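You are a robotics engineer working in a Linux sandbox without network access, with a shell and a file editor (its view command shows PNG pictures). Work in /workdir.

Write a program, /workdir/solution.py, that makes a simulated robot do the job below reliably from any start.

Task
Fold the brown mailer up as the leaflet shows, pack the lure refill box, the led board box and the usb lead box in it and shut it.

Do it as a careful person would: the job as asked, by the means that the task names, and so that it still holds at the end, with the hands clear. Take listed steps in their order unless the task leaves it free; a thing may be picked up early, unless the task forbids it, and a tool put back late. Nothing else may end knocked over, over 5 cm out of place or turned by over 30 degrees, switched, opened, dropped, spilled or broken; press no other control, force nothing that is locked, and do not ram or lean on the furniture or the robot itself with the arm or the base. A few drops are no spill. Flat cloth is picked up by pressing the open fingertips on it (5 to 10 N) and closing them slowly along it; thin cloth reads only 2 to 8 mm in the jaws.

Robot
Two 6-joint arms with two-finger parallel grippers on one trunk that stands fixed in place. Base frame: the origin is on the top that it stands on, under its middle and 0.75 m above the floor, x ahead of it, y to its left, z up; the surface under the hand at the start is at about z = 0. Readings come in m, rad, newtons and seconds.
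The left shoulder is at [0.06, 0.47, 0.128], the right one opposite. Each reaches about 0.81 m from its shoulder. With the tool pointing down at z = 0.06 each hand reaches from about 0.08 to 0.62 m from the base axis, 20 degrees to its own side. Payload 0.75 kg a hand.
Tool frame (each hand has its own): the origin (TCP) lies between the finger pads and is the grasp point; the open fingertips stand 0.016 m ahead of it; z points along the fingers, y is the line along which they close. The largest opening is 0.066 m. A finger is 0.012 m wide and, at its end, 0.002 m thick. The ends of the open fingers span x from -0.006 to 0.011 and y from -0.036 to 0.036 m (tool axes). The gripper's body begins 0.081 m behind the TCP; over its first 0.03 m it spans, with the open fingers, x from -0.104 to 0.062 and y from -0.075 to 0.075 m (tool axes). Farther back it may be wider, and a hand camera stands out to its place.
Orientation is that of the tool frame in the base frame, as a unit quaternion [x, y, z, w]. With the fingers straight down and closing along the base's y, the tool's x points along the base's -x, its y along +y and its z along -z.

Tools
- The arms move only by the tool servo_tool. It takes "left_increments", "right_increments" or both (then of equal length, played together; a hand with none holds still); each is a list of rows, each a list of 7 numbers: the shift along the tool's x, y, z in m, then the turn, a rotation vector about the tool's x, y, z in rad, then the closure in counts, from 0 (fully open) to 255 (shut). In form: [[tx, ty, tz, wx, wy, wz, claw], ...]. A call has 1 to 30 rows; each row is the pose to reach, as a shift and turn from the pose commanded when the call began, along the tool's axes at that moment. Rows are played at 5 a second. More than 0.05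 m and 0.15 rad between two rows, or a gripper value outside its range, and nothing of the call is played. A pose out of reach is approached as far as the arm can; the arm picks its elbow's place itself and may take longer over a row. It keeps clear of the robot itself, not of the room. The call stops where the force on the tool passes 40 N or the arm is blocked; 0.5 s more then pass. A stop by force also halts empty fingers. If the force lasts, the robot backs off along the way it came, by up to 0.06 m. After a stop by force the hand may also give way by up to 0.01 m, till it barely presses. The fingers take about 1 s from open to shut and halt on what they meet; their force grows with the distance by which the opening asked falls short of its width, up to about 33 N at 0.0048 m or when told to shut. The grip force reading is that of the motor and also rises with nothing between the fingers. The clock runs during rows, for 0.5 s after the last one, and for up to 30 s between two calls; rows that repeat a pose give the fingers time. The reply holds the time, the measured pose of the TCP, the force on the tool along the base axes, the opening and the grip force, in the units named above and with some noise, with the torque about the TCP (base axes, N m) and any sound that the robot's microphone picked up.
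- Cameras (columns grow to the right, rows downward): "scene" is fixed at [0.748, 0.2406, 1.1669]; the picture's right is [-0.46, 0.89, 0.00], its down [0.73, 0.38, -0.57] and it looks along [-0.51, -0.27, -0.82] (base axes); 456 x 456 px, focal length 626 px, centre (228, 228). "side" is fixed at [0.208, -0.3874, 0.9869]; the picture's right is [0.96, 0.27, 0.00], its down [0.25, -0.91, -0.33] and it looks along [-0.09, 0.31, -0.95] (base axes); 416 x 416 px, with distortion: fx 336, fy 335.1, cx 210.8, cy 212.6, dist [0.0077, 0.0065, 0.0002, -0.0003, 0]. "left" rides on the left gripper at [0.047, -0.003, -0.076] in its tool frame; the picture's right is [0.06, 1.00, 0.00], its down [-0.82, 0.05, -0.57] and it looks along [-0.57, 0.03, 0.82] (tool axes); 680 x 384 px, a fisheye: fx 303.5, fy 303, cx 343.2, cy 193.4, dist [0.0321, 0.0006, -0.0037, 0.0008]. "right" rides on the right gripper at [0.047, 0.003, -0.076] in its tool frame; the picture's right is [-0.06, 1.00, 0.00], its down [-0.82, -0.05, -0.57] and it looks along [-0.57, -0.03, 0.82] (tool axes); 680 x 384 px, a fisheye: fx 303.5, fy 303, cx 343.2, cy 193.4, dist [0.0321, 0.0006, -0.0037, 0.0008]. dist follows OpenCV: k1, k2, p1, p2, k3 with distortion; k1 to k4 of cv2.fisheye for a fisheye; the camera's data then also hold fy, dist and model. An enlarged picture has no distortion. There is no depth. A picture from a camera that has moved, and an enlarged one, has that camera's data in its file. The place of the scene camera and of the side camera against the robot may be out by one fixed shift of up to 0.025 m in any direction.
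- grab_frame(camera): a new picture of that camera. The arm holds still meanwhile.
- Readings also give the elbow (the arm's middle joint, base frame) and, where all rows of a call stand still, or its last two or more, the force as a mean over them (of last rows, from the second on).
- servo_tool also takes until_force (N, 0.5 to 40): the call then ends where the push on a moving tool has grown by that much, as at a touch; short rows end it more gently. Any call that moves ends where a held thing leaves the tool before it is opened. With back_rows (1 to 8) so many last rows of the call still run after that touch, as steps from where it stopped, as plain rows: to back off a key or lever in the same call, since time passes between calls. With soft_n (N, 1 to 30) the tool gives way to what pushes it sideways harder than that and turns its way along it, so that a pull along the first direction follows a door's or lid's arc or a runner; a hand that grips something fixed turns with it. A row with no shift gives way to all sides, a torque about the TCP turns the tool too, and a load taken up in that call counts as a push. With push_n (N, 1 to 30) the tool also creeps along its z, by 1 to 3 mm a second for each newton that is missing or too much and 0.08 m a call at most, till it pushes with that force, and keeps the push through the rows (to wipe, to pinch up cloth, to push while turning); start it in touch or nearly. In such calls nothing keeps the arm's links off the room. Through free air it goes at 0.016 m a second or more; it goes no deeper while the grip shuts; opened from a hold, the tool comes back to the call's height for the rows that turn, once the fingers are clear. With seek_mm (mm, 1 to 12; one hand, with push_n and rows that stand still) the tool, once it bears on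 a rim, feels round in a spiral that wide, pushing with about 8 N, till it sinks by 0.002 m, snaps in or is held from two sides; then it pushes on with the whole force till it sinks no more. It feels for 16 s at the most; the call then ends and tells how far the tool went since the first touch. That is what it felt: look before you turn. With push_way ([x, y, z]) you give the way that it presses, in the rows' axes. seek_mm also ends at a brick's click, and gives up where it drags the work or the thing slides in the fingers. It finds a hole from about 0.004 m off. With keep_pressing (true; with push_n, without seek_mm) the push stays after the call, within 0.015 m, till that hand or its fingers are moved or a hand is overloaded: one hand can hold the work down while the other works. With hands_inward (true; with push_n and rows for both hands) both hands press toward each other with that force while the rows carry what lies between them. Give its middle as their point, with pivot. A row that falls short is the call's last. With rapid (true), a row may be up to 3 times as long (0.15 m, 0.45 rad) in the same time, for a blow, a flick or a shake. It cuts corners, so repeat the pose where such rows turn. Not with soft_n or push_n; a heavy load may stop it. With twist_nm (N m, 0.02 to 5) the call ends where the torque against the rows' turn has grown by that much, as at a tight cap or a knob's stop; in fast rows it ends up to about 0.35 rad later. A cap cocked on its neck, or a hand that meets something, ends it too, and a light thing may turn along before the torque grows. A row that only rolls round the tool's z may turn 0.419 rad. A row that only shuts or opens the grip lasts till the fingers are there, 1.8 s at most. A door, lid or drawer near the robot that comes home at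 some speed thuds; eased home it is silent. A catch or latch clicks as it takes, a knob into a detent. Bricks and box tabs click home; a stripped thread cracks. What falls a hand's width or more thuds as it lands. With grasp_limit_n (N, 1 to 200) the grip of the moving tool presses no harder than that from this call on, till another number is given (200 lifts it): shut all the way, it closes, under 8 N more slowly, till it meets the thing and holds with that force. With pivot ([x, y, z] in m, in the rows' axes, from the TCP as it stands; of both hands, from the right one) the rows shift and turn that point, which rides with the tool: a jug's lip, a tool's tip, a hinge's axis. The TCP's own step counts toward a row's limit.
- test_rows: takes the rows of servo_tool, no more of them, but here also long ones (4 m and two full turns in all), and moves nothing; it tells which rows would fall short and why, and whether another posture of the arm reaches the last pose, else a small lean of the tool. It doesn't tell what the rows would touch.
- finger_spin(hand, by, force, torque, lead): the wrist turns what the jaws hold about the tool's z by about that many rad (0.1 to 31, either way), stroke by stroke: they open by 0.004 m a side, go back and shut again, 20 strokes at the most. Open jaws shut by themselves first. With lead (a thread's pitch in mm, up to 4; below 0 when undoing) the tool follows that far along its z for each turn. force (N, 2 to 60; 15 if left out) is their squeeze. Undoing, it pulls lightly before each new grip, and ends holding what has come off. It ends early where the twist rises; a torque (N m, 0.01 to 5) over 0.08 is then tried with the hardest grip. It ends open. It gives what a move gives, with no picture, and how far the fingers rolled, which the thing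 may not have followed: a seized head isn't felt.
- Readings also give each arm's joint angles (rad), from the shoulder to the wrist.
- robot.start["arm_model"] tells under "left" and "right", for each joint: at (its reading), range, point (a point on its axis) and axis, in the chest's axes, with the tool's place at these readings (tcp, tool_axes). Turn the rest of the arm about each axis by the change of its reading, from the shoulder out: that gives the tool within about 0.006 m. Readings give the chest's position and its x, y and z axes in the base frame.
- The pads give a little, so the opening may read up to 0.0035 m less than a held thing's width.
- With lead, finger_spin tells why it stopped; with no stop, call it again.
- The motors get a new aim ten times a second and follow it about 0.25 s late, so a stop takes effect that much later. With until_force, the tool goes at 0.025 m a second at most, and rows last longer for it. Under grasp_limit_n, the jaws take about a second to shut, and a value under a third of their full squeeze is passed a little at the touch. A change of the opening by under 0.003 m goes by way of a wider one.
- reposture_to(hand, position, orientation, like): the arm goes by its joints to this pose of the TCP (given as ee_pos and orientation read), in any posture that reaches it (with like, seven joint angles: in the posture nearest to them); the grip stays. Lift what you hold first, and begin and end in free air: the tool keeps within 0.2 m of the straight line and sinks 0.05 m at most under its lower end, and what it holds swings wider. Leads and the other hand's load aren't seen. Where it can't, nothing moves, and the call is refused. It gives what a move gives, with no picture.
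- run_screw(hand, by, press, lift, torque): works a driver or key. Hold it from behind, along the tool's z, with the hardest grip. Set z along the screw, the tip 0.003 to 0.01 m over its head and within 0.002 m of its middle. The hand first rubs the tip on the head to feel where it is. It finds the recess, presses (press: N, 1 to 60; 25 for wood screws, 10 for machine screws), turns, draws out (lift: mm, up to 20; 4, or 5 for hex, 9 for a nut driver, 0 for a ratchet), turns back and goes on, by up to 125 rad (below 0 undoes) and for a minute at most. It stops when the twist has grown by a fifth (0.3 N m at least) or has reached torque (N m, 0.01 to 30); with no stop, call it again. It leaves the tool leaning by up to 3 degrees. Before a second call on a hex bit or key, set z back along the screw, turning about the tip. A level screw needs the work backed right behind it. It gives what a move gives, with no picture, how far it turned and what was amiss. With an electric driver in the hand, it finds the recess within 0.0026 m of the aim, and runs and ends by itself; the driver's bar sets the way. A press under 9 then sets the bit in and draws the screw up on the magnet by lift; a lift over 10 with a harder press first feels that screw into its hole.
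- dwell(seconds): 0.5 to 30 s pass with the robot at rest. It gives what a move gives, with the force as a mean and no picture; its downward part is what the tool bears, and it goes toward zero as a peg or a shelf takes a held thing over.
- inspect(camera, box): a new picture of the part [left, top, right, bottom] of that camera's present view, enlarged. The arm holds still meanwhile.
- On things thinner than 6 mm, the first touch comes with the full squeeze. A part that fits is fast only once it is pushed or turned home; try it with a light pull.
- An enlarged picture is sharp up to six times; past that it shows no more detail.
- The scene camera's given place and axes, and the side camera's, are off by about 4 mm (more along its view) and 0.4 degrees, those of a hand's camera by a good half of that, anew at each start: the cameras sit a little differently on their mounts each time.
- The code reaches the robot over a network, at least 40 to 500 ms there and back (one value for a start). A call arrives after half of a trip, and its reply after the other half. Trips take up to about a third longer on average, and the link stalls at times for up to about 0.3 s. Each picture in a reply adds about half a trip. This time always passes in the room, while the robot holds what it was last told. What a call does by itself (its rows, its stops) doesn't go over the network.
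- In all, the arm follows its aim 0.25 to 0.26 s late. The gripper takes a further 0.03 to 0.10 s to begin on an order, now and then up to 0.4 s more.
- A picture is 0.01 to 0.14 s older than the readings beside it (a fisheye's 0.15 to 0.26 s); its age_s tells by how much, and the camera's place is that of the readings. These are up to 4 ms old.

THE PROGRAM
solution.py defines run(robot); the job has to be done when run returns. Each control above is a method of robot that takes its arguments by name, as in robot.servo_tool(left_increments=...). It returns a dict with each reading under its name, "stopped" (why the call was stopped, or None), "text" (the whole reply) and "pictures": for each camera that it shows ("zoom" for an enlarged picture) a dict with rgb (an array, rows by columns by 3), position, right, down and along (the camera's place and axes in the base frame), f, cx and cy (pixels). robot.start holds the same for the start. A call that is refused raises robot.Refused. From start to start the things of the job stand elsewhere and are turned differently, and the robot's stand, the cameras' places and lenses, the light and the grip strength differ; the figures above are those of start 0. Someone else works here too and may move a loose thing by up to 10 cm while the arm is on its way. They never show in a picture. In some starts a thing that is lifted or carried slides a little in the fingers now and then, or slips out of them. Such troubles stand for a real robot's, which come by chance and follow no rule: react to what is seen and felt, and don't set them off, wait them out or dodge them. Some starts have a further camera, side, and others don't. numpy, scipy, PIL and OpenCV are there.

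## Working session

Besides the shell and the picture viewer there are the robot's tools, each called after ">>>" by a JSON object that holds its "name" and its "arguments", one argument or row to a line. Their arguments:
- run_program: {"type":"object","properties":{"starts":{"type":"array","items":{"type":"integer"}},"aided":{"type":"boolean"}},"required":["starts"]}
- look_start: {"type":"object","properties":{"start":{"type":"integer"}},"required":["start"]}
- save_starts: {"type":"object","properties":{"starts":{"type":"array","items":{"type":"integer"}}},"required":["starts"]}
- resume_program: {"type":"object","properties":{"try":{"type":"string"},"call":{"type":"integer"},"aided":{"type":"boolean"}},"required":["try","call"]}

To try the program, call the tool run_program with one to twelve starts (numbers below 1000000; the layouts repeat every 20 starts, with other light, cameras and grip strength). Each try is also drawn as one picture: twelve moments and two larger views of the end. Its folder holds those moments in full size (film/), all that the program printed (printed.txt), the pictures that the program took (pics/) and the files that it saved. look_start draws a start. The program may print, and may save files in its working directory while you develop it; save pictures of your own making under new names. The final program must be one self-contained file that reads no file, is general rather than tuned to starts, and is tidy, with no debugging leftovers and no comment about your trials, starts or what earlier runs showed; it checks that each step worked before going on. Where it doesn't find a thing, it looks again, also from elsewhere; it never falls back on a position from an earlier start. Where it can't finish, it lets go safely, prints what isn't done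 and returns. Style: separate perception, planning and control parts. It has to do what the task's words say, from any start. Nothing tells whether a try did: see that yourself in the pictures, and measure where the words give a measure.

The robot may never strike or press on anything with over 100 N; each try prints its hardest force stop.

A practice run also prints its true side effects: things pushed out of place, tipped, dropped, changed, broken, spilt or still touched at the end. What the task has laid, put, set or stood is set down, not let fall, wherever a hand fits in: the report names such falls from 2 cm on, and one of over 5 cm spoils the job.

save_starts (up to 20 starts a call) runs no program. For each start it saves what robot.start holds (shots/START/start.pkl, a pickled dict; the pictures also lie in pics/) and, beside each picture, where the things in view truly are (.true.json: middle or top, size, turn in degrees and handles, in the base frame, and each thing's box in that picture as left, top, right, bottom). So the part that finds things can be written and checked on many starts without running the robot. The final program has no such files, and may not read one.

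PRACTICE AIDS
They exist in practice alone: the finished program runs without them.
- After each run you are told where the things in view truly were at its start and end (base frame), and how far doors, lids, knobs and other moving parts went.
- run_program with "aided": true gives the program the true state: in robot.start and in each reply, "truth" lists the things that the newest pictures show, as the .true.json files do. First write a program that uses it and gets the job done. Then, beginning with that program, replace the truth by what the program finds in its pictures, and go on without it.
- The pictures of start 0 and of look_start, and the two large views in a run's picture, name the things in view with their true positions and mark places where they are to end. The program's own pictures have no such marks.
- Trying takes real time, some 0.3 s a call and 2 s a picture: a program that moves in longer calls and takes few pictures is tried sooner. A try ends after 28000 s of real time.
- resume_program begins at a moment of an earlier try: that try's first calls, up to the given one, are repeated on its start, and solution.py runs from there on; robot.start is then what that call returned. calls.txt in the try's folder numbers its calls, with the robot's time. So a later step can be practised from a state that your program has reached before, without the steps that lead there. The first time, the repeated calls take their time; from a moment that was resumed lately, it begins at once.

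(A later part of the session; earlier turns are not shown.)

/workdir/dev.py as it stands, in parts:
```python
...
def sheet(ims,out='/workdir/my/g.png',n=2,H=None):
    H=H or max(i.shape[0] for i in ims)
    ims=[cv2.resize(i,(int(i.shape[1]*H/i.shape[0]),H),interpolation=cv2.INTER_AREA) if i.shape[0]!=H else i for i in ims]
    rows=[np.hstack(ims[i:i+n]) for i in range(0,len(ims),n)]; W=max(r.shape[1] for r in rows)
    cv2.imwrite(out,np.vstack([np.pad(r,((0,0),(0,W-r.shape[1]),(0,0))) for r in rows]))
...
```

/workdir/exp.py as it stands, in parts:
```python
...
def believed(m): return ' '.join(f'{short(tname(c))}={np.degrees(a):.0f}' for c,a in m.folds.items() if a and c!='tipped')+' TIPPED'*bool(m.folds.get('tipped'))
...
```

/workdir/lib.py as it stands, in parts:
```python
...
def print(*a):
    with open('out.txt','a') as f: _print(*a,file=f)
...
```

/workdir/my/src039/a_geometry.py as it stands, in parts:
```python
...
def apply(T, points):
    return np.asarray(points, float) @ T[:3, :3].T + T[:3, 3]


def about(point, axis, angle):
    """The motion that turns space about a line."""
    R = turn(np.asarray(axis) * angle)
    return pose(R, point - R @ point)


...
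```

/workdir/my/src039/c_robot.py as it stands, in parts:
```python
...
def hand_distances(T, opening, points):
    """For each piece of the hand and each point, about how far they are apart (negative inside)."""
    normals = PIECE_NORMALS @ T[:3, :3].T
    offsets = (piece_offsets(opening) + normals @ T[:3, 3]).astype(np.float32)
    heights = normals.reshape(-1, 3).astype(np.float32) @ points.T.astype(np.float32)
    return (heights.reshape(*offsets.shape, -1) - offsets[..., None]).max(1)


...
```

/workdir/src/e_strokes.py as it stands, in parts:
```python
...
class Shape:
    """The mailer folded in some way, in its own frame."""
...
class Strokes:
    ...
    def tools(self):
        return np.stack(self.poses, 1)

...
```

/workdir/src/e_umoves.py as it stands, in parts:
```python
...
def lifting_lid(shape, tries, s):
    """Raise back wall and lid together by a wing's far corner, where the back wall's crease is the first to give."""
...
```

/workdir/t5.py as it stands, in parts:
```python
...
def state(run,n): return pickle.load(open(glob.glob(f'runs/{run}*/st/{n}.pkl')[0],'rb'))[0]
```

```bash
cd /workdir; W=200 ./lg 041 8 | cut -c1-200 | tail -70
```

```text
== cal call 2 t=4 cpu=1 |  | [206, -16, 2] -109 t0
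 plan ('lift', 'front') 0.12 R:alo=62,asi=0,fli=1 1s
  [5] glance sh1.00 mv [-1.4  0.3  0. ]
[8] grip r tip [-59.6 -88.5   0.5] err [ 4.  -5.1 -1.3] F [-4. -6. 20.] op 60.6
[9] raise r tip [-58.7 -87.2   1.6] err [ 5.  -3.9 -1.4] F [-8. -6. 12.] op 60.2
    snap 10 | FW=2 | [207, -18, 2] -109 t0
[11] fold r tip [-59.9 -71.7  25.4] err [ 3.5 -0.5 -4.1] F [13. -5. 20.] op 60.4
    snap 12 | FW=49 | [211, -19, 2] -110 t0
  [15] glance sh0.96 mv [-1.4  6.4 -1.3] FW~1
== FW=20 call 15 t=34 cpu=2 | FW=21 | [214, -18, 2] -110 t0
 plan ('lift', 'front') 0.01 R:alo=30,asi=0,fli=1 0s
  [17] glance sh0.98 mv [0.1 1.5 0.1]
[20] grip r tip [-27.2 -82.    1.8] err [ 4.4  2.2 -1.2] F [-7. -4. 11.] op 51.5
[21] fold r tip [-27.8 -69.2  20.7] err [ 3.7  3.9 -5.7] F [ 9. -4. 19.] op 44.8
    snap 22 | FW=91 | [214, -19, 2] -110 t0
  [25] glance sh0.86 mv [-1.9  2.  -0.1] FW~1
== FW=45 call 25 t=51 cpu=3 | FW=47 | [217, -18, 2] -110 t0
 plan ('lift', 'front') 0.01 R:alo=30,asi=0,fli=1 0s
  [27] glance sh0.80 mv [0.8 1.6 0.2]
[30] grip r tip [-29.  -68.2   1.9] err [ 2.6  6.3 -1.1] F [-8. -2. 11.] op 26.2
[31] fold r tip [-28.  -55.9   3.4] err [ 3.4  0.  -1.4] F [12. -6. 21.] op 2.1
    snap 32 | FW=127 | [217, -18, 2] -110 t0
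  [35] glance sh0.97 mv [-0.4  4.3 -0.6] FW~1
== FW=67 call 35 t=71 cpu=3 | FW=69 | [222, -19, 2] -111 t0
 plan ('overfold', 'front') 0.0 R:alo=-45,asi=0,fli=1 0s
  [37] glance sh0.82 mv [ 1.1 -0.1 -0.1]
[40] fold r tip [ 46.5 -32.7   8.4] err [ 3.  -0.9 -0.4] F [ 7. -6. 20.] op 20.8
    snap 41 | FW=136 LFE=-3 RFE=-3 | [225, -21, 2] -110 t0
  [45] glance sh0.73 mv [-1.2 -7.4 -0. ] FW~1 RBE~90
== FW=81 call 45 t=101 cpu=5 | FW=81 | [230, -21, 2] -110 t0
 plan ('lift', 'back') 0.67 R:azi=45,lea=52,rol=90,fol=0,ris=0 L:alo=-60,asi=0,fli=-1 0s
  [49] glance sh0.89 mv [ 1.5 15.6  0.2]
 plan ('lift', 'back') 0.67 R:azi=45,lea=52,rol=315,fol=0,ris=0 L:alo=-60,asi=0,fli=-1 0s
  [53] glance sh0.82 mv [ 1.3 -0.6 -0.1]
[55] grip l tip [ 61.6 -64.3  41.7] err [-0.1 -0.5 -2.2] F [-1. -0.  0.] op 1.9
[56] rock l tip [ 51.9 -63.4  98.7] err [ 0.9  0.5 -7. ] F [ 6.  3. -0.] op 1.9
[58] down l tip [ 63.3 -69.5  42.4] err [ 1.6 -5.5 -1.4] F [-7. -7. -0.] op 2.2
    snap 59 | FW=91 RLW=3 | [219, -16, 11] -108 t9
[60] shift l tip [31.4 -7.8  3.1] err [ -0.4 -11.2  -0.6] F [ 2. -4. 25.] op 0.0
    snap 61 | BW=9 FW=67 L=6 RLW=2 | [209, -11, 2] -107 t0
[62] fold r tip [ 90.8  51.  138.7] err [-0.4  4.   3.4] F [-3.  5. -0.] op 0.1
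    snap 63 | BW=81 FW=67 L=9 RLW=5 | [209, -11, 2] -107 t0
  [69] glance sh0.80 mv [ -5.1 -20.    3.1] BW~0
== FW=68 BW=41 call 69 t=164 cpu=8 | BW=41 FW=67 | [211, -11, 2] -107 t0
 plan ('overfold', 'back') 0.8 R:azi=60,lea=68,rol=90,fol=0,ris=0 L:x=-158,y=46,azi=150,lea=36,rol=45 2s
  [73] glance sh0.86 mv [ 0.2 -0.8  0. ]
[76] grip l tip [-160.2   44.5    2.9] err [-0.6 -1.1 -2.7] F [ 3. -0. 23.] op 0.0
[79] fold r tip [61.4 -9.2 49.9] err [ 0.9  2.2 -1.5] F [-0.  3.  2.] op 0.1
    snap 80 | BW=68 FW=67? LIW=2 | [167, 37, 2] -130 t0
  [86] NO sh0.08 mv [1.1 4.7 2.2] BAD BW=80/40 FW~90 BW~90 TF~90 LFE~90 LBE~90 LLW~90 LOW~90 LIW~90 RBE~90 RLW~90 ROW~90 RIW~90
  [106] seen sh0.06 mv [-14.7 -11.3  -3.6] BAD BW=76/40 FW~90 BW~90 L~90 TF~90 LFE~90 LBE~90 LLW~90 LOW~90 LIW~90 RFE~90 RBE~90 RLW~90 ROW~90 RWT~90 RIW~90
dev.Trouble: the mailer cannot be made out
```

```bash
cd /workdir; W=200 ./lg 041 4 | cut -c1-200 | sed -n '28,140p'
```

```text
==  call 39 t=82 cpu=4 |  | [245, -165, 2] 111 t0
 plan ('lift', 'front') 0.32 R:alo=-62,asi=0,fli=-1 0s
  [41] glance sh0.95 mv [-0.6  0.3 -0. ]
[44] grip r tip [ 61.2 -84.    0.9] err [-2.4 -0.4 -0.4] F [ 1. -4. 22.] op 61.3
[45] raise r tip [ 60.1 -81.1   2.1] err [-3.5  2.3 -1. ] F [ 5. -8.  9.] op 60.4
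    snap 46 | FW=2 | [239, -168, 2] 111 t0
[47] fold r tip [ 58.3 -65.3  25.6] err [-5.4  6.4 -3.6] F [-3. -1. 23.] op 59.9
    snap 48 | FW=48 | [234, -171, 2] 110 t0
  [51] glance sh0.93 mv [-1.2 11.6 -0.6] FW~1
== FW=20 call 51 t=106 cpu=4 | FW=21 | [233, -171, 2] 111 t0
 plan ('lift', 'front') 0.35 R:alo=-62,asi=0,fli=-1 0s
  [53] glance sh1.00 mv [ 0.2  1.9 -0.3]
[56] grip r tip [ 61.2 -81.7   2.3] err [-2.4  2.7 -0.7] F [ 5. -7. 10.] op 55.6
[57] fold r tip [ 60.2 -66.1  27.1] err [-3.6  7.   0.6] F [-4.  2. 27.] op 48.1
    snap 58 | FW=77 | [227, -175, 2] 109 t0
  [61] glance sh0.86 mv [-1.5  7.4 -0.3] FW~1
== FW=38 call 61 t=123 cpu=5 | FW=39 | [226, -175, 2] 110 t0
 plan ('lift', 'front') 0.4 R:alo=-30,asi=-16,fli=-1 0s
  [63] glance sh0.84 mv [-0.1  1.  -0.2]
[66] grip r tip [ 31.1 -74.4   2.7] err [-0.7  3.5 -1.5] F [ 2. -5. 10.] op 33.0
[67] fold r tip [ 29.4 -52.8   3.7] err [-2.4  3.6 -2.6] F [-1. -5. 22.] op 2.8
    snap 68 | FW=127 | [223, -176, 2] 109 t0
  [71] glance sh0.93 mv [ 2.5  3.4 -0.3] FW~1
== FW=68 call 71 t=143 cpu=5 | FW=68 | [221, -174, 2] 110 t0
 plan ('overfold', 'front') 0.32 R:alo=-45,asi=0,fli=-1 0s
  [73] glance sh0.90 mv [-0.5  0.3 -0.2]
[76] fold r tip [ 39.6 -27.9   8.3] err [-7.   3.9 -0.5] F [ 1. -6. 14.] op 19.5
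    snap 77 | FW=121 | [208, -181, 2] 109 t0
  [81] NO sh0.26 mv [4.9 7.3 2.4] BAD FW=76/70 FW~90 LOW~90 RBE~90 RLW~90 RIW~90
  [85] seen sh0.92 mv [-0.6 34.5  1.8] FW~0
== FW=70 call 85 t=177 cpu=8 | FW=70 | [189, -185, 2] 111 t0
 plan ('overfold', 'front') 0.51 R:alo=0,asi=-16,fli=-1 0s
  [87] glance sh0.83 mv [-1.5 -0.6 -0. ]
[90] fold r tip [  0.3 -28.9   9.3] err [-1.5  0.9 -0.7] F [-1. -8. 20.] op 21.8
    snap 91 | FW=139 LFE=-8 RFE=-8 | [186, -185, 2] 111 t0
   TEXT 93 ['stopped in row 2 (right hand): the force on the tool passed its limit at 40 N (the readings are from after the stop); the commanded pose is now the measured one']
[93] back+open+leave STOPPED r tip [  0.6 -30.3  12. ] err [0. 0. 0.] F [-2.  2.  8.] op 32.7
  [95] glance sh0.93 mv [3.8 4.9 0.2] FW~3
== FW=112 call 95 t=204 cpu=8 | FW=115 | [184, -186, 2] 111 t0
 slide R:alo=40,asi=0,fli=1 [ 186.3 -185.1  111.4] -> [346.3 -25.1 151.4] 9
   TEXT 96 ['stopped in row 17 (right hand): the arm was blocked; the commanded pose is now the measured one']
  no travel ['right'] ((25,),)
  [100] NO sh0.03 mv [ 0.   1.9 -0.1] BAD FW=112/84 FW~90 LFE~90 LOW~90 LIW~90
  [103] NO sh0.05 mv [ 0.9 -4.1  0.5] BAD FW=113/84 FW~90 TF~90 LFE~90 LOW~90 LIW~90 RFE~90 RBE~90 RLW~90 ROW~90 RIW~90
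  [107] seen sh0.87 mv [  0.8  38.1 -44.1]
 slide R:alo=40,asi=0,fli=-1 [ 150.5 -198.2   67.3] -> [ 190.5 -138.2  -72.7] 15
  [109] NO sh0.63 mv [-1.5 -2.6 -0.3]
  [112] glance sh0.84 mv [3.5 0.3 0. ]
[114] grip r tip [-34.7 -59.9  42.8] err [ 3.4  1.1 -1.4] F [-0.  0. -1.] op 2.0
  [119] glance sh0.92 mv [-8.2  4.3 -1.1] FW~1
 plan ('lift', 'back') 0.77 L:azi=135,lea=52,rol=225,fol=0,ris=0 R:alo=60,asi=0,fli=1 11s
  [123] glance sh0.82 mv [ 0.2  0.4 -0.3]
[125] grip r tip [-61.8 -57.5  43.1] err [-0.2  3.5 -1.1] F [-2.  1.  0.] op 1.9
[126] rock r tip [-53.5 -55.6 101.1] err [-2.5  5.4 -5. ] F [-5.  2.  0.] op 1.8
[128] down r tip [-64.1 -61.5  43.6] err [-2.4 -0.3 -0.7] F [ 6. -6.  2.] op 2.3
    snap 129 | FW=95 LLW=4 | [185, -133, 10] -78 t9
[130] shift r tip [-33.1   4.5   7.4] err [-1.4  0.7  3.5] F [ 0. -5. 38.] op 0.0
    snap 131 | FW=83 | [169, -137, 2] -78 t0
[132] fold l tip [-87.   53.9 135.8] err [ 1.5  6.3 -1.4] F [ 6.  2. -1.] op 0.0
    snap 133 | FW=83 | [169, -137, 2] -78 t0
  [139] glance sh0.90 mv [  1.2 -22.2  -4.1] BW~0
== FW=84 call 139 t=311 cpu=21 | FW=83 | [169, -137, 2] -78 t0
 plan ('lift', 'back') 1.04 L:azi=135,lea=52,rol=225,fol=0,ris=0 R:alo=-30,asi=12,fli=1 0s
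  [143] glance sh0.74 mv [ 1.5 -3.  -0.1]
[145] grip r tip [ 18.1 -57.1  59. ] err [-9.5  3.9 15.2] F [ 1. -0.  5.] op 1.7
[146] rock r tip [ 28.7 -57.4 101.6] err [-7.4  3.6 14.5] F [-5.  1.  0.] op 1.7
[148] down r tip [ 17.3 -59.4  61.4] err [-10.3   1.6  17.7] F [ 7. -3.  0.] op 2.7
    snap 149 | BW=2 FW=105 LLW=2 | [157, -142, 11] -81 t8
[150] shift r tip [ 8.5  3.1 10.7] err [-4.6 -0.8  6.7] F [-1.  1.  2.] op 0.2
    snap 151 | FW=84 | [148, -147, 2] -81 t0
[152] fold l tip [-86.2  52.5 135.4] err [ 2.3  4.9 -1.8] F [ 6.  2. -0.] op 0.0
    snap 153 | FW=84 | [148, -147, 2] -81 t0
  [159] glance sh0.92 mv [  5.7 -19.9  -2.2] BW~0
== FW=85 call 159 t=358 cpu=22 | FW=84 | [148, -147, 2] -81 t0
 plan ('lift', 'back') 1.14 L:azi=135,lea=52,rol=225,fol=0,ris=0 R:alo=-30,asi=12,fli=1 0s
  [163] glance sh0.72 mv [ 0.5 -2.5  0.1]
[165] grip r tip [ 19.3 -58.6  56.7] err [-8.4  1.6 12.8] F [-1.  0.  7.] op 2.3
[166] rock r tip [ 29.3 -57.6  99.2] err [-6.8  2.7 12. ] F [-5.  1.  1.] op 2.3
[168] down r tip [ 19.5 -59.9  57.3] err [-8.1  0.5 13.5] F [ 8. -4.  1.] op 2.8
    snap 169 | BW=2 FW=102 LLW=2 L=2 | [140, -151, 10] -83 t8
[170] shift r tip [10.3  4.2  8.3] err [-2.9  0.4  4.3] F [-0.  0.  3.] op 0.2
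    snap 171 | FW=84 | [126, -158, 2] -83 t0
[172] fold l tip [-87.5  51.6 134.2] err [ 1.1  4.1 -2.9] F [ 6.  3. -0.] op 0.0
    snap 173 | FW=84 | [126, -158, 2] -83 t0
  [179] glance sh0.89 mv [  6.1 -20.5  -2.4] BW~0
== FW=84 call 179 t=406 cpu=24 | FW=83 | [126, -158, 2] -83 t0
dev.Trouble: dev: stuck
```

```bash
cd /workdir; python3 -c "
from dev import *
ims=[cv2.imread(f'runs/041_start8/f{n}.png')[:,:,::-1] for n in (59,61,63,80)]+[cv2.imread(f'runs/041_start4/f{n}.png')[:,:,::-1] for n in (129,131,133,149)]
sheet(ims,n=4,H=420)
"; grep -n "def sheet" -A12 dev.py
```

```text
4:def sheet(ims,out='/workdir/my/g.png',n=2,H=None):
5-    H=H or max(i.shape[0] for i in ims)
6-    ims=[cv2.resize(i,(int(i.shape[1]*H/i.shape[0]),H),interpolation=cv2.INTER_AREA) if i.shape[0]!=H else i for i in ims]
7-    rows=[np.hstack(ims[i:i+n]) for i in range(0,len(ims),n)]; W=max(r.shape[1] for r in rows)
8-    cv2.imwrite(out,np.vstack([np.pad(r,((0,0),(0,W-r.shape[1]),(0,0))) for r in rows]))
9-def overlay(v,m,k=1,text=''):
10-    im=cv2.resize(v.rgb[:,:,::-1].astype(np.uint8),None,fx=k,fy=k,interpolation=cv2.INTER_CUBIC)
11-    us=cv2.resize(v.usable,None,fx=k,fy=k,interpolation=cv2.INTER_NEAREST)==0; im[us,0]=np.minimum(im[us,0],195)+60
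12-    for u in outline_in(v,m.frames())[2]: cv2.circle(im,tuple((((u+.5)*k-.5)*8).astype(int)),9,(0,0,255),-1,cv2.LINE_AA,3)
13-    cv2.putText(im,text,(4,16),0,0.5,(0,255,255),1)
14-    return im
15-def truth_of(s):
16-    D={}
```

View /workdir/my/g.png

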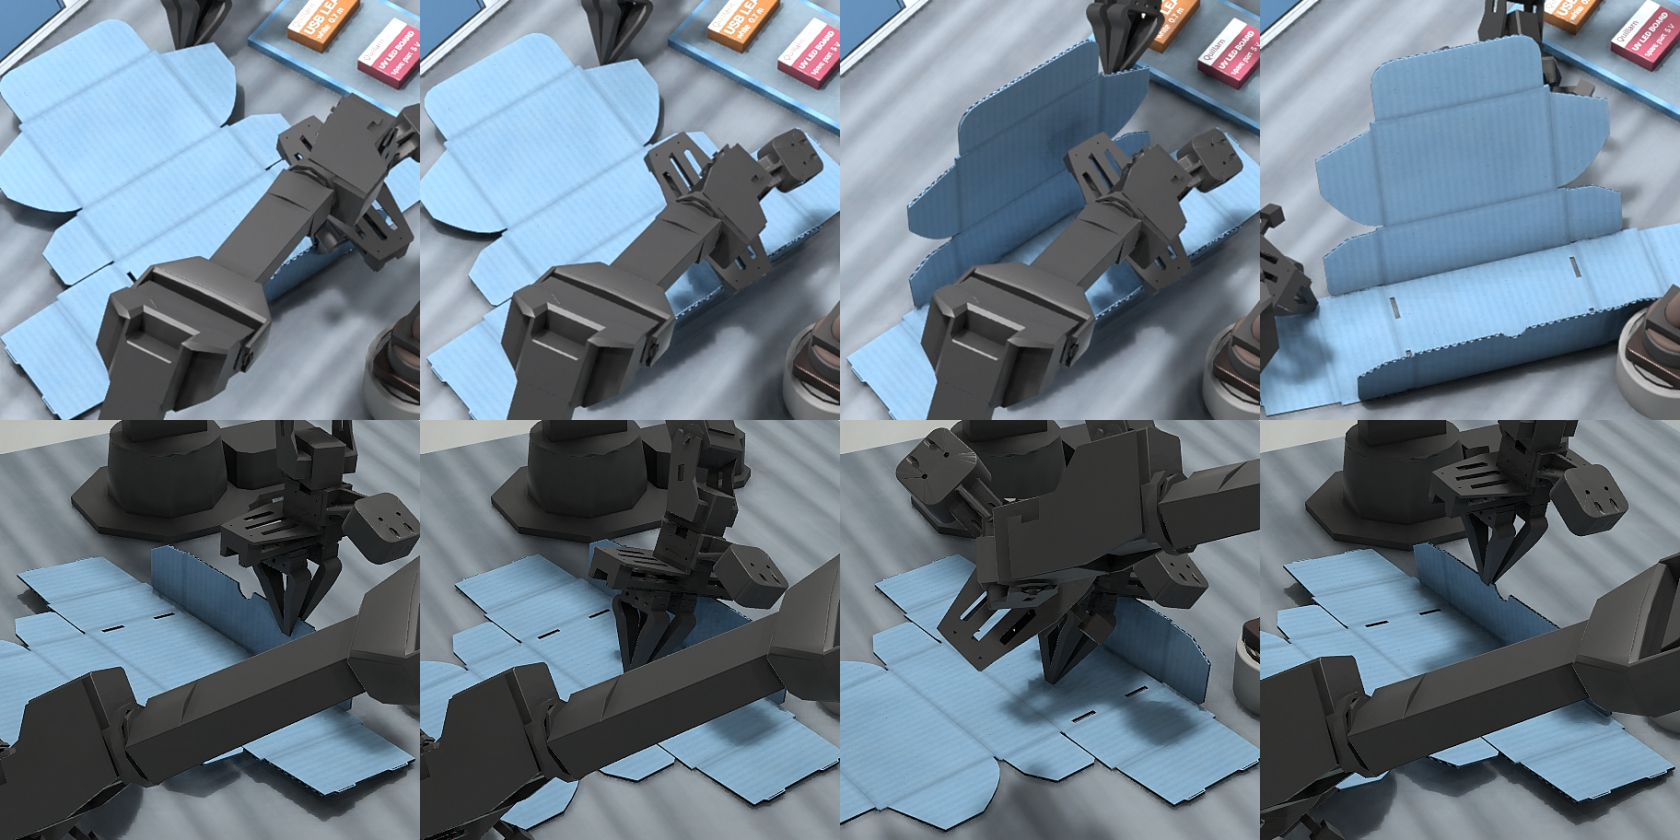

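```bash
cd /workdir; cat t5.py | head -60; sed -n 1,60p mock.py; ls runs/041_start8/film; sed -n 55,66p runs/041_start8/calls.txt | cut -c1-200
```

```text
from mock import *
def why(st,n=6):
  C=Counter()
  for i in range(0,len(st.ways),1+len(st.ways)//150):
    for k,(T,ph) in enumerate(zip(st.tools[i],st.phases)):
        pts,pan=ph.shape.cloud; g=hand_distances(T,ph.opening,pts)
        if ph.touching: g[:4,st.touches[pan]]=np.inf
        lo=hand_lows(T[None],ph.opening)[0]
        if lo[4:].min()<8 or lo.min()<-2.5: C[f'{k}{ph.leg} table']+=1
        for x in {f"{k}{ph.leg} {'ffffPPcm'[j]} {NAMES[pan[g[j].argmin()]]}" for j in range(8) if g[j].min()<st.MARGINS[j]}: C[x]+=1
  print('  why',C.most_common(n))
def sounds(st,n=12):
  I=[i for i in np.argsort(st.costs) if st.sound(i)]; print('  sound',len(I),'of',len(st.ways),st.ways.dtype.names,[tuple(float(v) for v in st.ways[i]) for i in I[:n]])
def diag(b,st):
  P=b.mailer.place; print('  room',st.room_left(b.room,P[None]),end='')
  for side,c in b.chains.items():
    W=[w for w in st.playable(st.strokes,c,P) if st.strokes.sound(w.index)]; Wf=[w for w in W if b.room.arm_gap(c,w.joints,w.strokes.openings,True).min()>10]
    print('  ',side,'work',len(W),len(Wf),[(float(round(w.cost,2)),notes(w)) for w in Wf[:1]],end=' ')
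    if st.holds is not None:
      o=b.chains[OTHER[side]]; H=[h for h in st.playable(st.holds,o,P) if st.hold_clears(h.index)]; print('holds',len(H),end=' ')
      if Wf and H:
        body=Body(c,Wf[0].joints[:st.held],st.strokes.openings[:st.held]); g=[body.gaps(Body(o,h.joints[st.holds.holding],st.holds.openings[st.holds.holding])) for h in H]; i=np.argmax([x.min() for x in g]); print('best',notes(H[i]),g[i].round(0),end='')
  print()
def topview(b,size=420):
    im=np.full((size,size,3),255,np.uint8); k=size/1300
    def px(p): p=np.atleast_2d(p); return np.column_stack([(650-p[:,1])*k,(850-p[:,0])*k]).astype(np.int32)
    cv2.polylines(im,[px(b.room.table.outline)],True,(200,200,200),1)
    for n,T in b.mailer.frames().items(): cv2.polylines(im,[px(apply(T,np.column_stack([PANELS[n].outline,0*PANELS[n].outline[:,0]])))],True,(0,0,255) if n=='front' else (30,90,150),1)
    c=vec((-1,-1,0),(-1,1,0),(1,1,0),(1,-1,0))/2
    cv2.polylines(im,[px(apply(b.room.board,c*BOARD_SIZE)),px(apply(b.room.leaflet,c*LEAFLET_SIZE))],True,(0,120,0),1)
    for p,r in((SHOULDERS['left'],PLATE_RADIUS),(SHOULDERS['right'],PLATE_RADIUS),(SHOULDERS['left'],BASE_RADIUS),(SHOULDERS['right'],BASE_RADIUS),(0*X,FOOT_RADIUS)): cv2.circle(im,tuple(px(p)[0].tolist()),int(r*k),(0,0,0),1)
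    return im
def whyhold(step,n=6):
  C=Counter(); st=step.holds; pts,pan=step.swept
  for i in range(0,len(st.ways),1+len(st.ways)//150):
    for k,(T,ph) in enumerate(zip(st.tools[i],st.phases)):
        pts,pan=step.swept if k>=st.holding[0] else ph.shape.cloud; g=hand_distances(T,ph.opening,pts)
        if ph.touching: g[:4,st.touches[pan]]=np.inf
        lo=hand_lows(T[None],ph.opening)[0]
        if lo[4:].min()<8 or lo.min()<-2.5: C[f'{k}{ph.leg} table']+=1
        for x in {f"{k}{ph.leg} {'ffffPPcm'[j]} {NAMES[pan[g[j].argmin()]]}" for j in range(8) if g[j].min()<st.MARGINS[j]}: C[x]+=1
  print('  whyhold',C.most_common(n))
def state(run,n): return pickle.load(open(glob.glob(f'runs/{run}*/st/{n}.pkl')[0],'rb'))[0]
"""offline: plan the whole job on ideal kinematics.  python3 mock.py 0 1 2"""
from exp import *
import exp,harness,sys
exp.log=harness.log=dev.print=log=builtins.print
ROOMS={**pickle.load(open('my/rooms0.pkl','rb')),**pickle.load(open('my/rooms1.pkl','rb'))}
class FakeDriver(Driver):
    def __init__(s,robot):
        Driver.__init__(s,robot); s.t=0
    def play(s,side,rows,free=False,**o):
        a=s.arms[side]; c=a.commands(rows); s.t+=.2*len(c)+.8; a.command=c[-1][1]
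        if joint_room(np.array([r.q for r in rows])).min()<-.15: log('   OUT OF RANGE',side)
        a.aim=a.read_q=rows[-1].q; a.grip,a.push,a.squeeze=rows[-1][1:]; a.opening=a.grip; return True
class R:
    n=0
    def __init__(s,k): s.start=pickle.load(open(f'shots/{k}/start.pkl','rb'))
    def dwell(s,seconds): pass
class Mock(Job):
    def __init__(b,k):
        Job.__init__(b,R(k)); b.driver=FakeDriver(b.robot); b.arms=b.driver.arms; T=truth_of(k); b.T=T
        b.mailer=b.seen=Mailer(tpose(T['brown mailer'])); b.room=Room(b.mailer.place,tpose(T['spares board']) if 'spares board' in T else ROOMS[k][0],ROOMS[k][1],b.first_hands); b.slid=0; b.costs=[]
        for s in SHOULDERS: b.driver.swing(s,[b.parked(s)],OPEN)
    def glance(b,*a): b.seen=b.mailer; b.driver.t+=1; return True
    def observe(b,*a): b.park(*SHOULDERS); b.seen=b.mailer
    def locate(b,p,near):
        if p.name in b.T: return pose(p=12*Z)@tpose(b.T[p.name])@planar(0,0,np.pi/2)
        return pose(p=12*Z)@b.room.board@planar(0,88*(PARCELS.index(p)-1),np.pi/2)
    def shoot(b,*a): return None
    def prepare(b,moves):
        t=time.process_time(); mv,p=Job.prepare(b,moves); b.costs.append(round(p.cost,1))
        if V: log(' plan',mv.name,round(p.cost,2),*[notes(c) for c in p[1:] if c],f'{time.process_time()-t:.0f}s t={b.driver.t:.0f}')
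        return mv,p
    def slide(b,grip,places):
        b.slid+=1
        if V: log(' slide',notes(grip),xyt(places[0]),'->',xyt(places[-1]),len(places))
        Job.slide(b,grip,places)
    def travel(b,goals,*a):
        t=time.process_time(); r=Job.travel(b,goals,*a)
        if not r and V: log('  no travel',list(goals),a,round(time.process_time()-t))
        return r
V=os.environ.get('V')
def fake_finder(): dev.find_parcel=lambda views,parcel,near,*a: Found(1,near)
def save(b,f):
    r=b.robot; b.robot=b.driver.robot=None; fs=b.firsts; b.firsts=None; pickle.dump(b.__dict__,open(f,'wb')); b.robot=b.driver.robot=r; b.firsts=fs
def load(k,tag):
    b=Mock(k); r,fs=b.robot,b.firsts; b.__dict__.update(pickle.load(open(f'my/m{k}{tag}.pkl','rb'))); b.robot=b.driver.robot=r; b.firsts=fs; return b
if __name__=='__main__':
  import mock
  for k in map(int,sys.argv[1:]):
    b=mock.Mock(k); t=time.process_time(); r='ok'
    fake_finder()
    try:
        b.work_off(b.agenda.walls); save(b,f'my/m{k}w.pkl'); b.costs.append(f'|{b.slid}|')
        for p in PARCELS: b.pack(p)
        b.costs.append(f'|{b.slid}|'); b.work_off(b.agenda.lid)
    except Trouble as e: r='TROUBLE '+str(e)+' | '+believed(b.mailer)
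    save(b,f'my/m{k}.pkl')
    log(k,r,xyt(b.mailer.place),'slides',b.slid,f'sim {b.driver.t:.0f} cpu {time.process_time()-t:.0f}',*b.costs,flush=True)
00_0s.png
01_25s.png
02_38s.png
03_58s.png
04_79s.png
05_101s.png
06_115s.png
07_142s.png
08_176s.png
09_209s.png
10_240s.png
11_284s.png
55 125.6 s servo_tool
56 129.0 s servo_tool
57 131.9 s servo_tool
58 134.9 s servo_tool
59 135.2 s inspect
60 142.2 s servo_tool
61 142.5 s inspect
62 149.2 s servo_tool
63 149.5 s inspect
64 155.7 s dwell
65 160.9 s servo_tool
66 164.4 s servo_tool
```

```bash
cd /workdir; cat > t6.py <<'E'
from t5 import *
b=state('041_start8',45); sh=b.shape
print(believed(b.mailer))
st=lifting_lid(sh,0,1); h=st.holds
i=[i for i in range(len(h.ways)) if h.ways.along[i]==-60 and h.ways.aside[i]==0 and h.ways.flip[i]==-1][0]
for T,ph in zip(h.tools[i],h.phases):
    out=[]
    for fw in (81,):
      for tilt in (0,9):
        S=Shape({**sh.folds,'front':rad(fw)},about(vec(0,-56,0),X,rad(tilt))); pts,pan=S.cloud; m=pan==NAMES.index('front')
        out.append(hand_distances(T,ph.opening,pts[m]).min(1).round(0))
    print(ph.leg,apply(T,(0,0,TIP)).round(0),T[:3,2].round(2),T[:3,1].round(2),ph.opening,*out)
E
python3 t6.py; python3 -c "
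from dev import *
ims=[cv2.imread(f'runs/041_start8/f{n}.png') for n in (59,61)]+[cv2.imread(f'runs/041_start4/f{n}.png') for n in (131,)]+[cv2.imread('runs/041_start8/film/07_142s.png')]
sheet(ims,n=2,H=640)
"
```

```text
FW=81
hover [ 62. -71.  87.] [ 0.    0.16 -0.99] [0.   0.99 0.16] 26.0 [ 24.  84.  24.  84. 119. 164. 102. 126.] [ 25.  85.  25.  85. 120. 165. 103. 127.]
near [ 62. -63.  44.] [ 0.    0.16 -0.99] [0.   0.99 0.16] 26.0 [ 13.  40.  13.  40.  75. 120.  58.  82.] [  3.  41.  17.  41.  76. 121.  59.  83.]
grip [ 62. -63.  44.] [ 0.    0.16 -0.99] [0.   0.99 0.16] 3.0 [  2.  40.   1.  40.  75. 120.  58.  82.] [ -1.  41.   8.  41.  76. 121.  59.  83.]
rock [ 51. -63. 106.] [ 0.21  0.16 -0.97] [-0.03  0.99  0.16] 3.0 [ 35.  78.  35.  78. 111. 151.  89. 137.] [ 36.  79.  36.  79. 112. 152.  90. 138.]
down [ 62. -63.  44.] [ 0.    0.16 -0.99] [0.   0.99 0.16] 3.0 [  2.  40.   1.  40.  75. 120.  58.  82.] [ -1.  41.   8.  41.  76. 121.  59.  83.]
shift [ 62. -63.  44.] [ 0.    0.16 -0.99] [0.   0.99 0.16] 36.0 [ 18.  40.  18.  40.  75. 120.  58.  82.] [  8.  41.  22.  41.  76. 121.  59.  83.]
shift [ 62. -71. 113.] [ 0.    0.16 -0.99] [0.   0.99 0.16] 36.0 [ 50. 110.  50. 110. 145. 190. 128. 152.] [ 50. 110.  50. 110. 145. 190. 128. 152.]
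shift [ 32. -42.  98.] [-0.    0.44 -0.9 ] [0.   0.9  0.44] 0 [ 40.  80.  37.  80. 115. 160.  98. 122.] [ 48.  78.  47.  78. 113. 158.  96. 120.]
shift [32.  2.  9.] [-0.    0.44 -0.9 ] [0.   0.9  0.44] 0 [12.  6. 37. 37. 15. 60. 19. 22.] [16. 15. 47. 47. 13. 58. 29. 22.]
shift [32.  4.  4.] [-0.    0.44 -0.9 ] [0.   0.9  0.44] 0 [11.  5. 37. 37. 10. 55. 19. 17.] [18. 13. 47. 47.  8. 53. 29. 22.]
shift [32.  4.  4.] [-0.    0.44 -0.9 ] [0.   0.9  0.44] 0 [11.  5. 37. 37. 10. 55. 19. 17.] [18. 13. 47. 47.  8. 53. 29. 22.]
leave [32.  2.  9.] [-0.    0.44 -0.9 ] [0.   0.9  0.44] 0 [12.  6. 37. 37. 15. 60. 19. 22.] [16. 15. 47. 47. 13. 58. 29. 22.]
leave [ 32. -31.  76.] [-0.    0.44 -0.9 ] [0.   0.9  0.44] 0 [ 31.  55.  37.  55.  90. 135.  73.  97.] [ 39.  53.  47.  53.  88. 133.  71.  95.]
```

View /workdir/my/g.png

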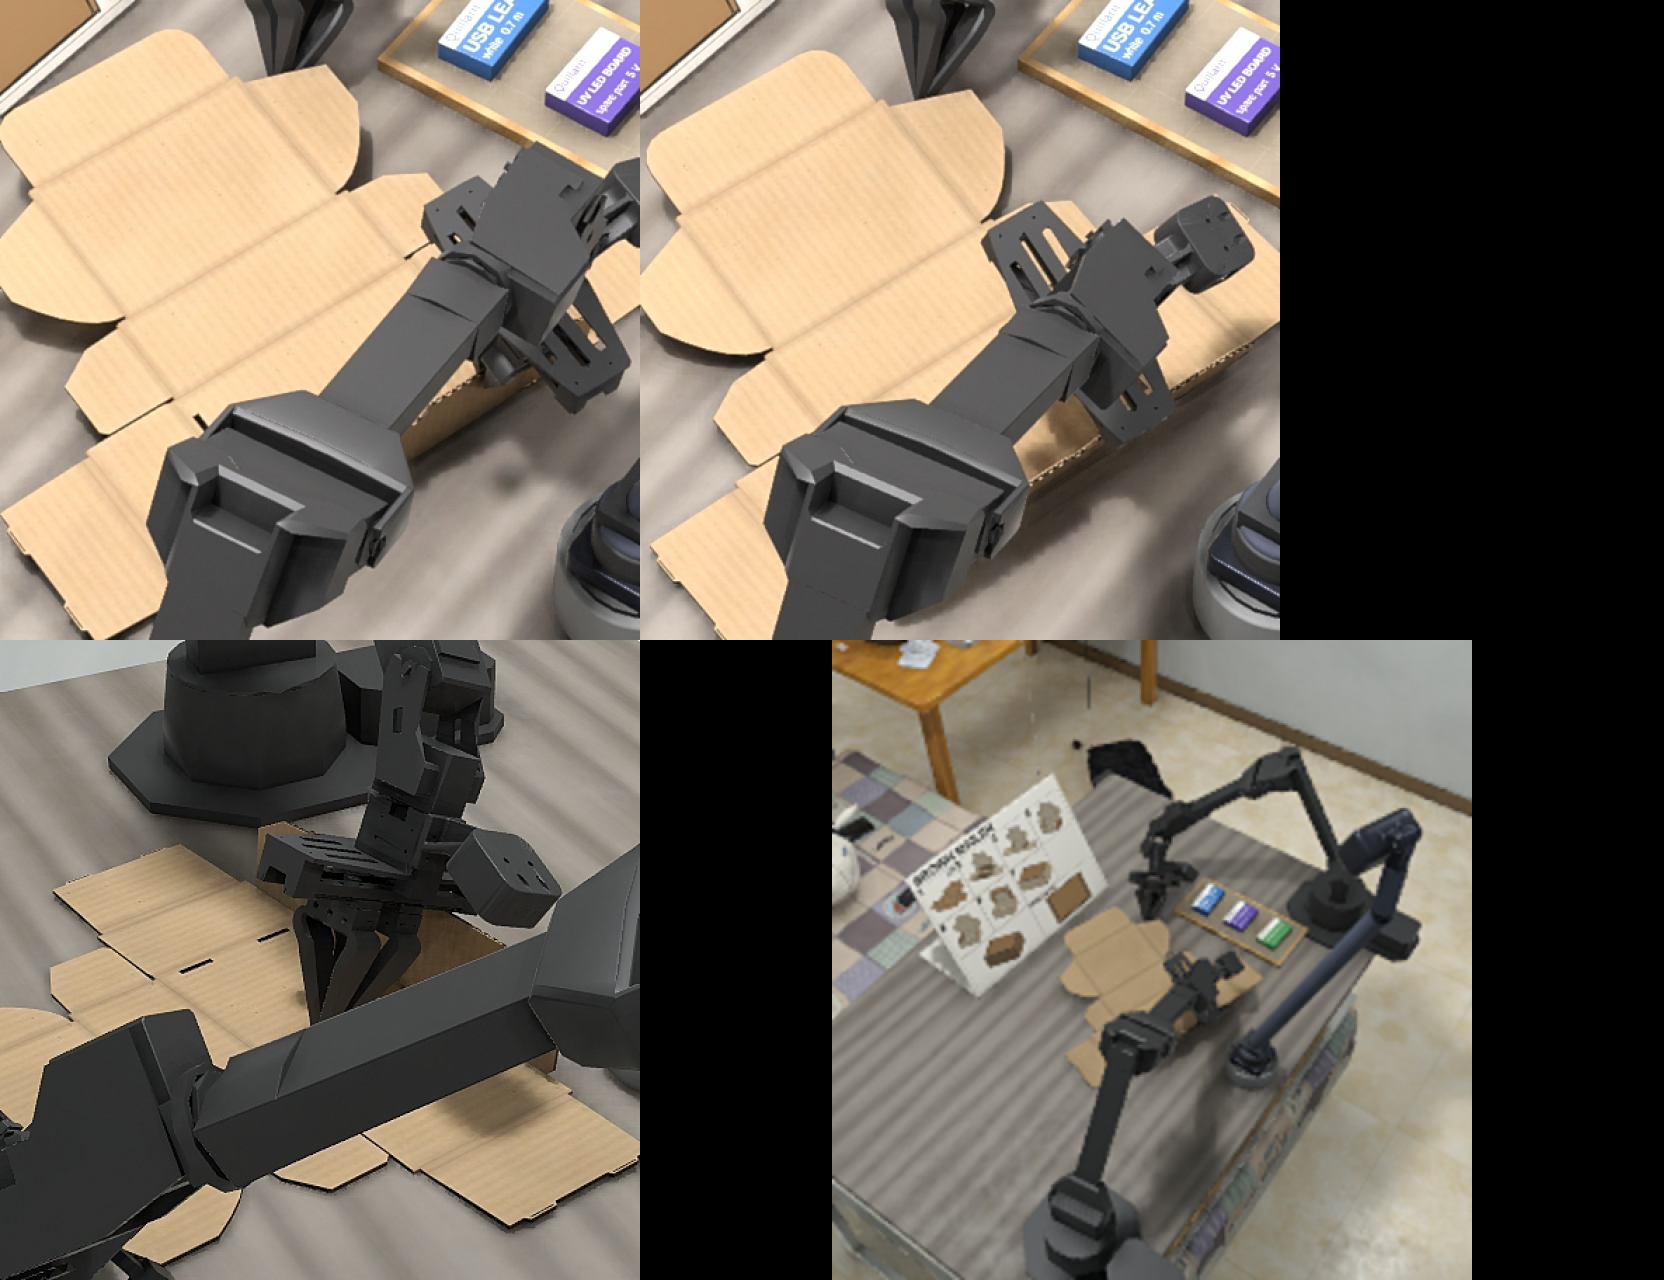

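```bash
cd /workdir; grep -n "^def \|^class " src/d_vision.py; sed -n '/^class Sight/,/^class Calibration/p' src/d_vision.py | head -190
```

```text
7:class View:
80:def make_edges(spacing=5.0):
104:def first_hit(frames, eye, targets):
120:def outline_in(view, frames):
148:def find_steps(view, outline, reach):
169:class Fit(namedtuple("Fit", "x covariance met due")):
181:def fit_outline(views, unpack, spread, reaches, start):
223:def agreement(views, mailer, cameras, blur):
236:def fit_best(views, unpack, spread, starts, reach, enough=lambda fit: fit.share > 0.85):
249:def likely_starts(views, unpack, spread, count, reach):
256:class Sight(namedtuple("Sight", "mailer share doubts")):
261:def measure(views, expected, before):
302:def find_tips(view, mount):
316:class Calibration:
388:def contrast(view, pattern, places):
400:def place_grid(xs, ys, degrees):
405:def best_place(views, pattern_for, places, stride, swivel):
419:def rim_spots(half, gap, height, count):
426:def beyond_blank(xy):
430:def find_blank(views):
438:def relocate(views, mailer):
454:def find_board(views, blank):
466:def find_leaflet(views, blank):
482:def find_parcel(views, parcel, near, reach, support):
class Sight(namedtuple("Sight", "mailer share doubts")):
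    def doubtful(self, creases):
        return [name for name in creases if self.doubts[name] > 9]


def measure(views, expected, before):
    """Fit the mailer's place and folds to the views; it is as expected, as it was before, or somewhere between.

    The doubts tell for each crease by how many degrees its angle may be off.
    """
    angles, earlier = (vec(*(mailer.folds[name] for name in CREASES)) for mailer in (expected, before))
    back = inverse(expected.place) @ before.place
    change = np.concatenate([back[:2, 3], [heading(back)], earlier - angles, np.zeros(2 * len(views))])
    spread = np.concatenate([[5, 5, 0.03], 0.003 + 0.02 * np.minimum(10 * np.abs(angles), 1 + np.abs(angles)), np.full(2 * len(views), 0.002)])
    spread += np.minimum(0.3 * np.abs(change), 3 * spread + 0.2)
    cameras, cuts = [view.pose for view in views], [3, 3 + len(CREASES)]

    def unpack(x):
        shift, bends, pans = np.split(x, cuts)
        return (expected.moved(expected.place @ planar(*shift)).folded(dict(zip(CREASES, angles + bends))),
                [camera @ pose(turn([*pan, 0])) for camera, pan in zip(cameras, pans.reshape(-1, 2))])

    def missed(fit):
        return (fit.met < 0.45 * fit.due - 4)[1:]

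    def search(starts):
        return fit_best(views, unpack, spread, starts, 18, lambda fit: fit.share > 0.75 and not missed(fit).any())

    fit = search([share * change for share in (0, 0.4, 1)[:3 if change.any() else 1]])
    for crease in np.flatnonzero(missed(fit))[:2] if fit.share > 0.6 else ():
        spread[3 + crease] = 0.4
        fit = search([fit.x + rad(angle) * np.eye(len(spread))[3 + crease] for angle in (0, 20, -20, 42, -42)])
    deviations = np.degrees(np.sqrt(np.split(np.diag(fit.covariance), cuts)[1]))
    mailer = unpack(fit.x)[0]
    mailer = mailer.folded({name: 0.0 for name in CREASES if abs(mailer.folds[name]) < rad(2.5)})
    return Sight(mailer, fit.share, dict(zip(CREASES, np.where(missed(fit), 90, 3 * deviations))))


# ---- Calibration of arms and cameras against the flat blank ----

Sighting = namedtuple("Sighting", "source read_q read_pose relative weights")
TIP_CORNERS = np.array([(7.6, -33.3, TIP), (7.6, 33.3, TIP)])
FIXED_SPREAD = vec(12, 12, 12, .006, .006, .006)
SIGHTING_NOISE = vec(.4, .4, .4, .0012, .0012, .0012)


def find_tips(view, mount):
    """The pixels of the far corners of the open fingertips in a hand camera's view."""
    found = []
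    for expected, inward in zip(view.project(TIP_CORNERS, mount), (1, -1)):
        window = expected + np.stack(np.meshgrid(*[np.arange(-22, 22, 0.25)] * 2), -1)
        grey = view.sample(view.rgb.mean(2), window)
        finger = np.percentile(grey, 6)
        level = min((finger + np.percentile(grey, 65)) / 2, 1.5 * finger + 15)
        _, regions = cv2.connectedComponents((grey < level).astype(np.uint8))
        dark = window[regions == np.bincount(regions[grey <= finger]).argmax()]
        found.append(dark[np.argsort(dark @ vec(inward, -1))[-6:]].mean(0))
    return np.array(found)


class Calibration:
```

```bash
cd /workdir; sed -n 220,256p src/d_vision.py; sed -n 436,453p src/d_vision.py; cat ed.py; cp -r src my/src041
```

```text
    return Fit(x, np.linalg.inv(information) * np.outer(spread, spread), tally(matches, np.abs(miss + J @ step) < 1.5), tally(due, 1))


def agreement(views, mailer, cameras, blur):
    """A quick measure of how well the mailer's silhouette parts card from other things, to within so many pixels."""
    frames, total = mailer.frames(), 0
    for view, camera in zip(views, cameras):
        view.pose = camera
        outline = outline_in(view, frames)
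        if outline.bare.any():
            sides = (outline.pixels[:, None] + blur * vec(-0.8, -0.3, 0.3, 0.8)[:, None] * outline.across[:, None])[outline.bare]
            steps = view.sample(view.brown, sides) @ vec(1, 1, -1, -1) / 2
            total += np.sum((np.clip(steps, -0.25, 0.25) - 0.03) * view.sample(view.usable, sides).min(1))
    return total


def fit_best(views, unpack, spread, starts, reach, enough=lambda fit: fit.share > 0.85):
    """The best of fit_outline from these starts; ends early with one that is good enough."""
    best = None
    for start in starts:
        fit = fit_outline(views, unpack, spread, [*np.geomspace(reach, 3, 5), 2.5], start)
        best = fit if best is None or fit.merit > best.merit + 3 else best
        if enough(best):
            break
    for view, camera in zip(views, unpack(best.x)[1]):
        view.pose = camera
    return best


def likely_starts(views, unpack, spread, count, reach):
    """Zero, and then the likeliest few of many draws from the prior."""
    yield 0 * spread
    draws = np.random.default_rng(0).normal(0, spread, (count, len(spread)))
    yield from sorted(draws, key=lambda x: -agreement(views, *unpack(x), reach))[:3]


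class Sight(namedtuple("Sight", "mailer share doubts")):


def relocate(views, mailer):
    """The mailer, folded as it is, moved to where in the neighbourhood its silhouette shows best."""
    frames = mailer.frames()

    def silhouette(view):
        outline, eye = outline_in(view, frames), view.pose[:3, 3]
        rim = np.flatnonzero(outline.bare)[::5]
        reach = np.linalg.norm(mailer.place[:3, 3] - eye)
        depths = vec(*(np.linalg.norm(apply(frames[NAMES[outline.panel[i]]], outline.flat[i]) - eye) for i in rim))
        spots = [eye + scaled(depths, view.rays((outline.pixels + gap * view.focal / reach * outline.across)[rim])) for gap in (-10, 10)]
        return Pattern(lambda view: view.brown, *(apply(inverse(mailer.place), side) for side in spots))

    places = mailer.place @ place_grid(*[np.arange(-120, 121, 15)] * 2, np.arange(-42, 43, 7))
    return mailer.moved(best_place(views, silhouette, places, 15, 7).place)


def sub(p,a,b,n=1):
    s=open(p).read(); assert a in s,(p,a); open(p,'w').write(s.replace(a,b) if n==0 else s.replace(a,b,n))
def between(p,a,b,new):
    s=open(p).read(); i=s.index(a); j=s.index(b,i) if b else len(s); open(p,'w').write(s[:i]+new+s[j:])
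```

```bash
cd /workdir; grep -h -A9 "plan ('overfold', 'back')" runs/03[4-9]*/out.txt runs/040*/out.txt | grep -v glance | cut -c1-150 | head -50
```

```text
 plan ('overfold', 'back') 0.81 R:azi=60,lea=72,rol=135,fol=0,alo=58 L:x=-145,y=0,azi=180,lea=36,rol=45 10s
  no travel ['left', 'right'] ((25,),)
[236] grip l tip [-148.4   -2.5    2.8] err [-2.2 -1.3 -2.8] F [ 1.  2. 22.] op 0.0
[238] fold r tip [55.2 -4.9 58. ] err [-1.2  6.2  3.8] F [1. 5. 7.] op 0.0
    snap 239 | BW=140 FW=82? LBE=-8 LIW=32 L=8 RBE=-7 RIW=36? TF=23 | [309, 14, 2] -121 t0
== FW=82 BW=84 TF=25 LWT=26 RWT=32 call 245 t=616 cpu=62 | BW=84 FW=82? LIW=32 RIW=36? TF=24 | [308, 14, 2] -121 t0
 plan ('fold', ('back ear', -1)) 0.88 L:azi=180,lea=43,rol=180,fol=0.25,alo=95.5 R:x=60,y=-25,azi=0,lea=0,rol=225 0s
--
 plan ('overfold', 'back') 0.79 R:azi=60,lea=68,rol=135,fol=0 L:x=-158,y=0,azi=150,lea=36,rol=45 2s
[83] grip l tip [-160.1   -1.6    3.1] err [-0.5 -1.1 -2.5] F [ 2. -2. 25.] op 0.0
[86] fold r tip [60.7 -5.2 56.7] err [0.1 6.2 3. ] F [ 4.  6. 10.] op 0.0
    snap 87 | BW=141 FW=84? LBE=-9 L=10 RBE=-9 | [245, 23, 2] -115 t0
== FW=83 BW=85 call 93 t=236 cpu=11 | BW=84 FW=84? LBE=-6 RBE=-6 | [245, 24, 2] -115 t0
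 plan ('fold', ('back ear', -1)) 0.44 L:azi=165,lea=58,rol=270,fol=0.25 R:x=120,y=-25,azi=0,lea=0,rol=270 0s
  [97] NO sh0.55 mv [-1.7  1.3  0.5] BAD LBE=0/-6 RBE=0/-6 LBE~90
--
 plan ('overfold', 'back') 0.83 R:azi=60,lea=68,rol=270,fol=0 L:x=-158,y=0,azi=150,lea=36,rol=180 2s
[130] grip l tip [-157.2   -1.7    7.1] err [-0.3 -1.2 -0.3] F [ 2. -2. 32.] op 0.0
[133] fold r tip [61.9 -7.9 56. ] err [-1.3  5.1  4.4] F [2. 5. 7.] op 0.3
    snap 134 | BW=140 FW=76? LBE=-7 L=12 RBE=-7 | [234, -15, 2] -108 t0
== FW=75 BW=84 call 140 t=306 cpu=13 | BW=83 FW=76? | [234, -14, 2] -108 t0
 plan ('fold', ('back ear', -1)) 0.49 L:azi=180,lea=58,rol=270,fol=0 R:x=120,y=-25,azi=0,lea=0,rol=315 0s
[148] grip r tip [121.4 -22.9   1.8] err [ 0.2  3.  -1.3] F [-4. -2. 25.] op 0.3
```

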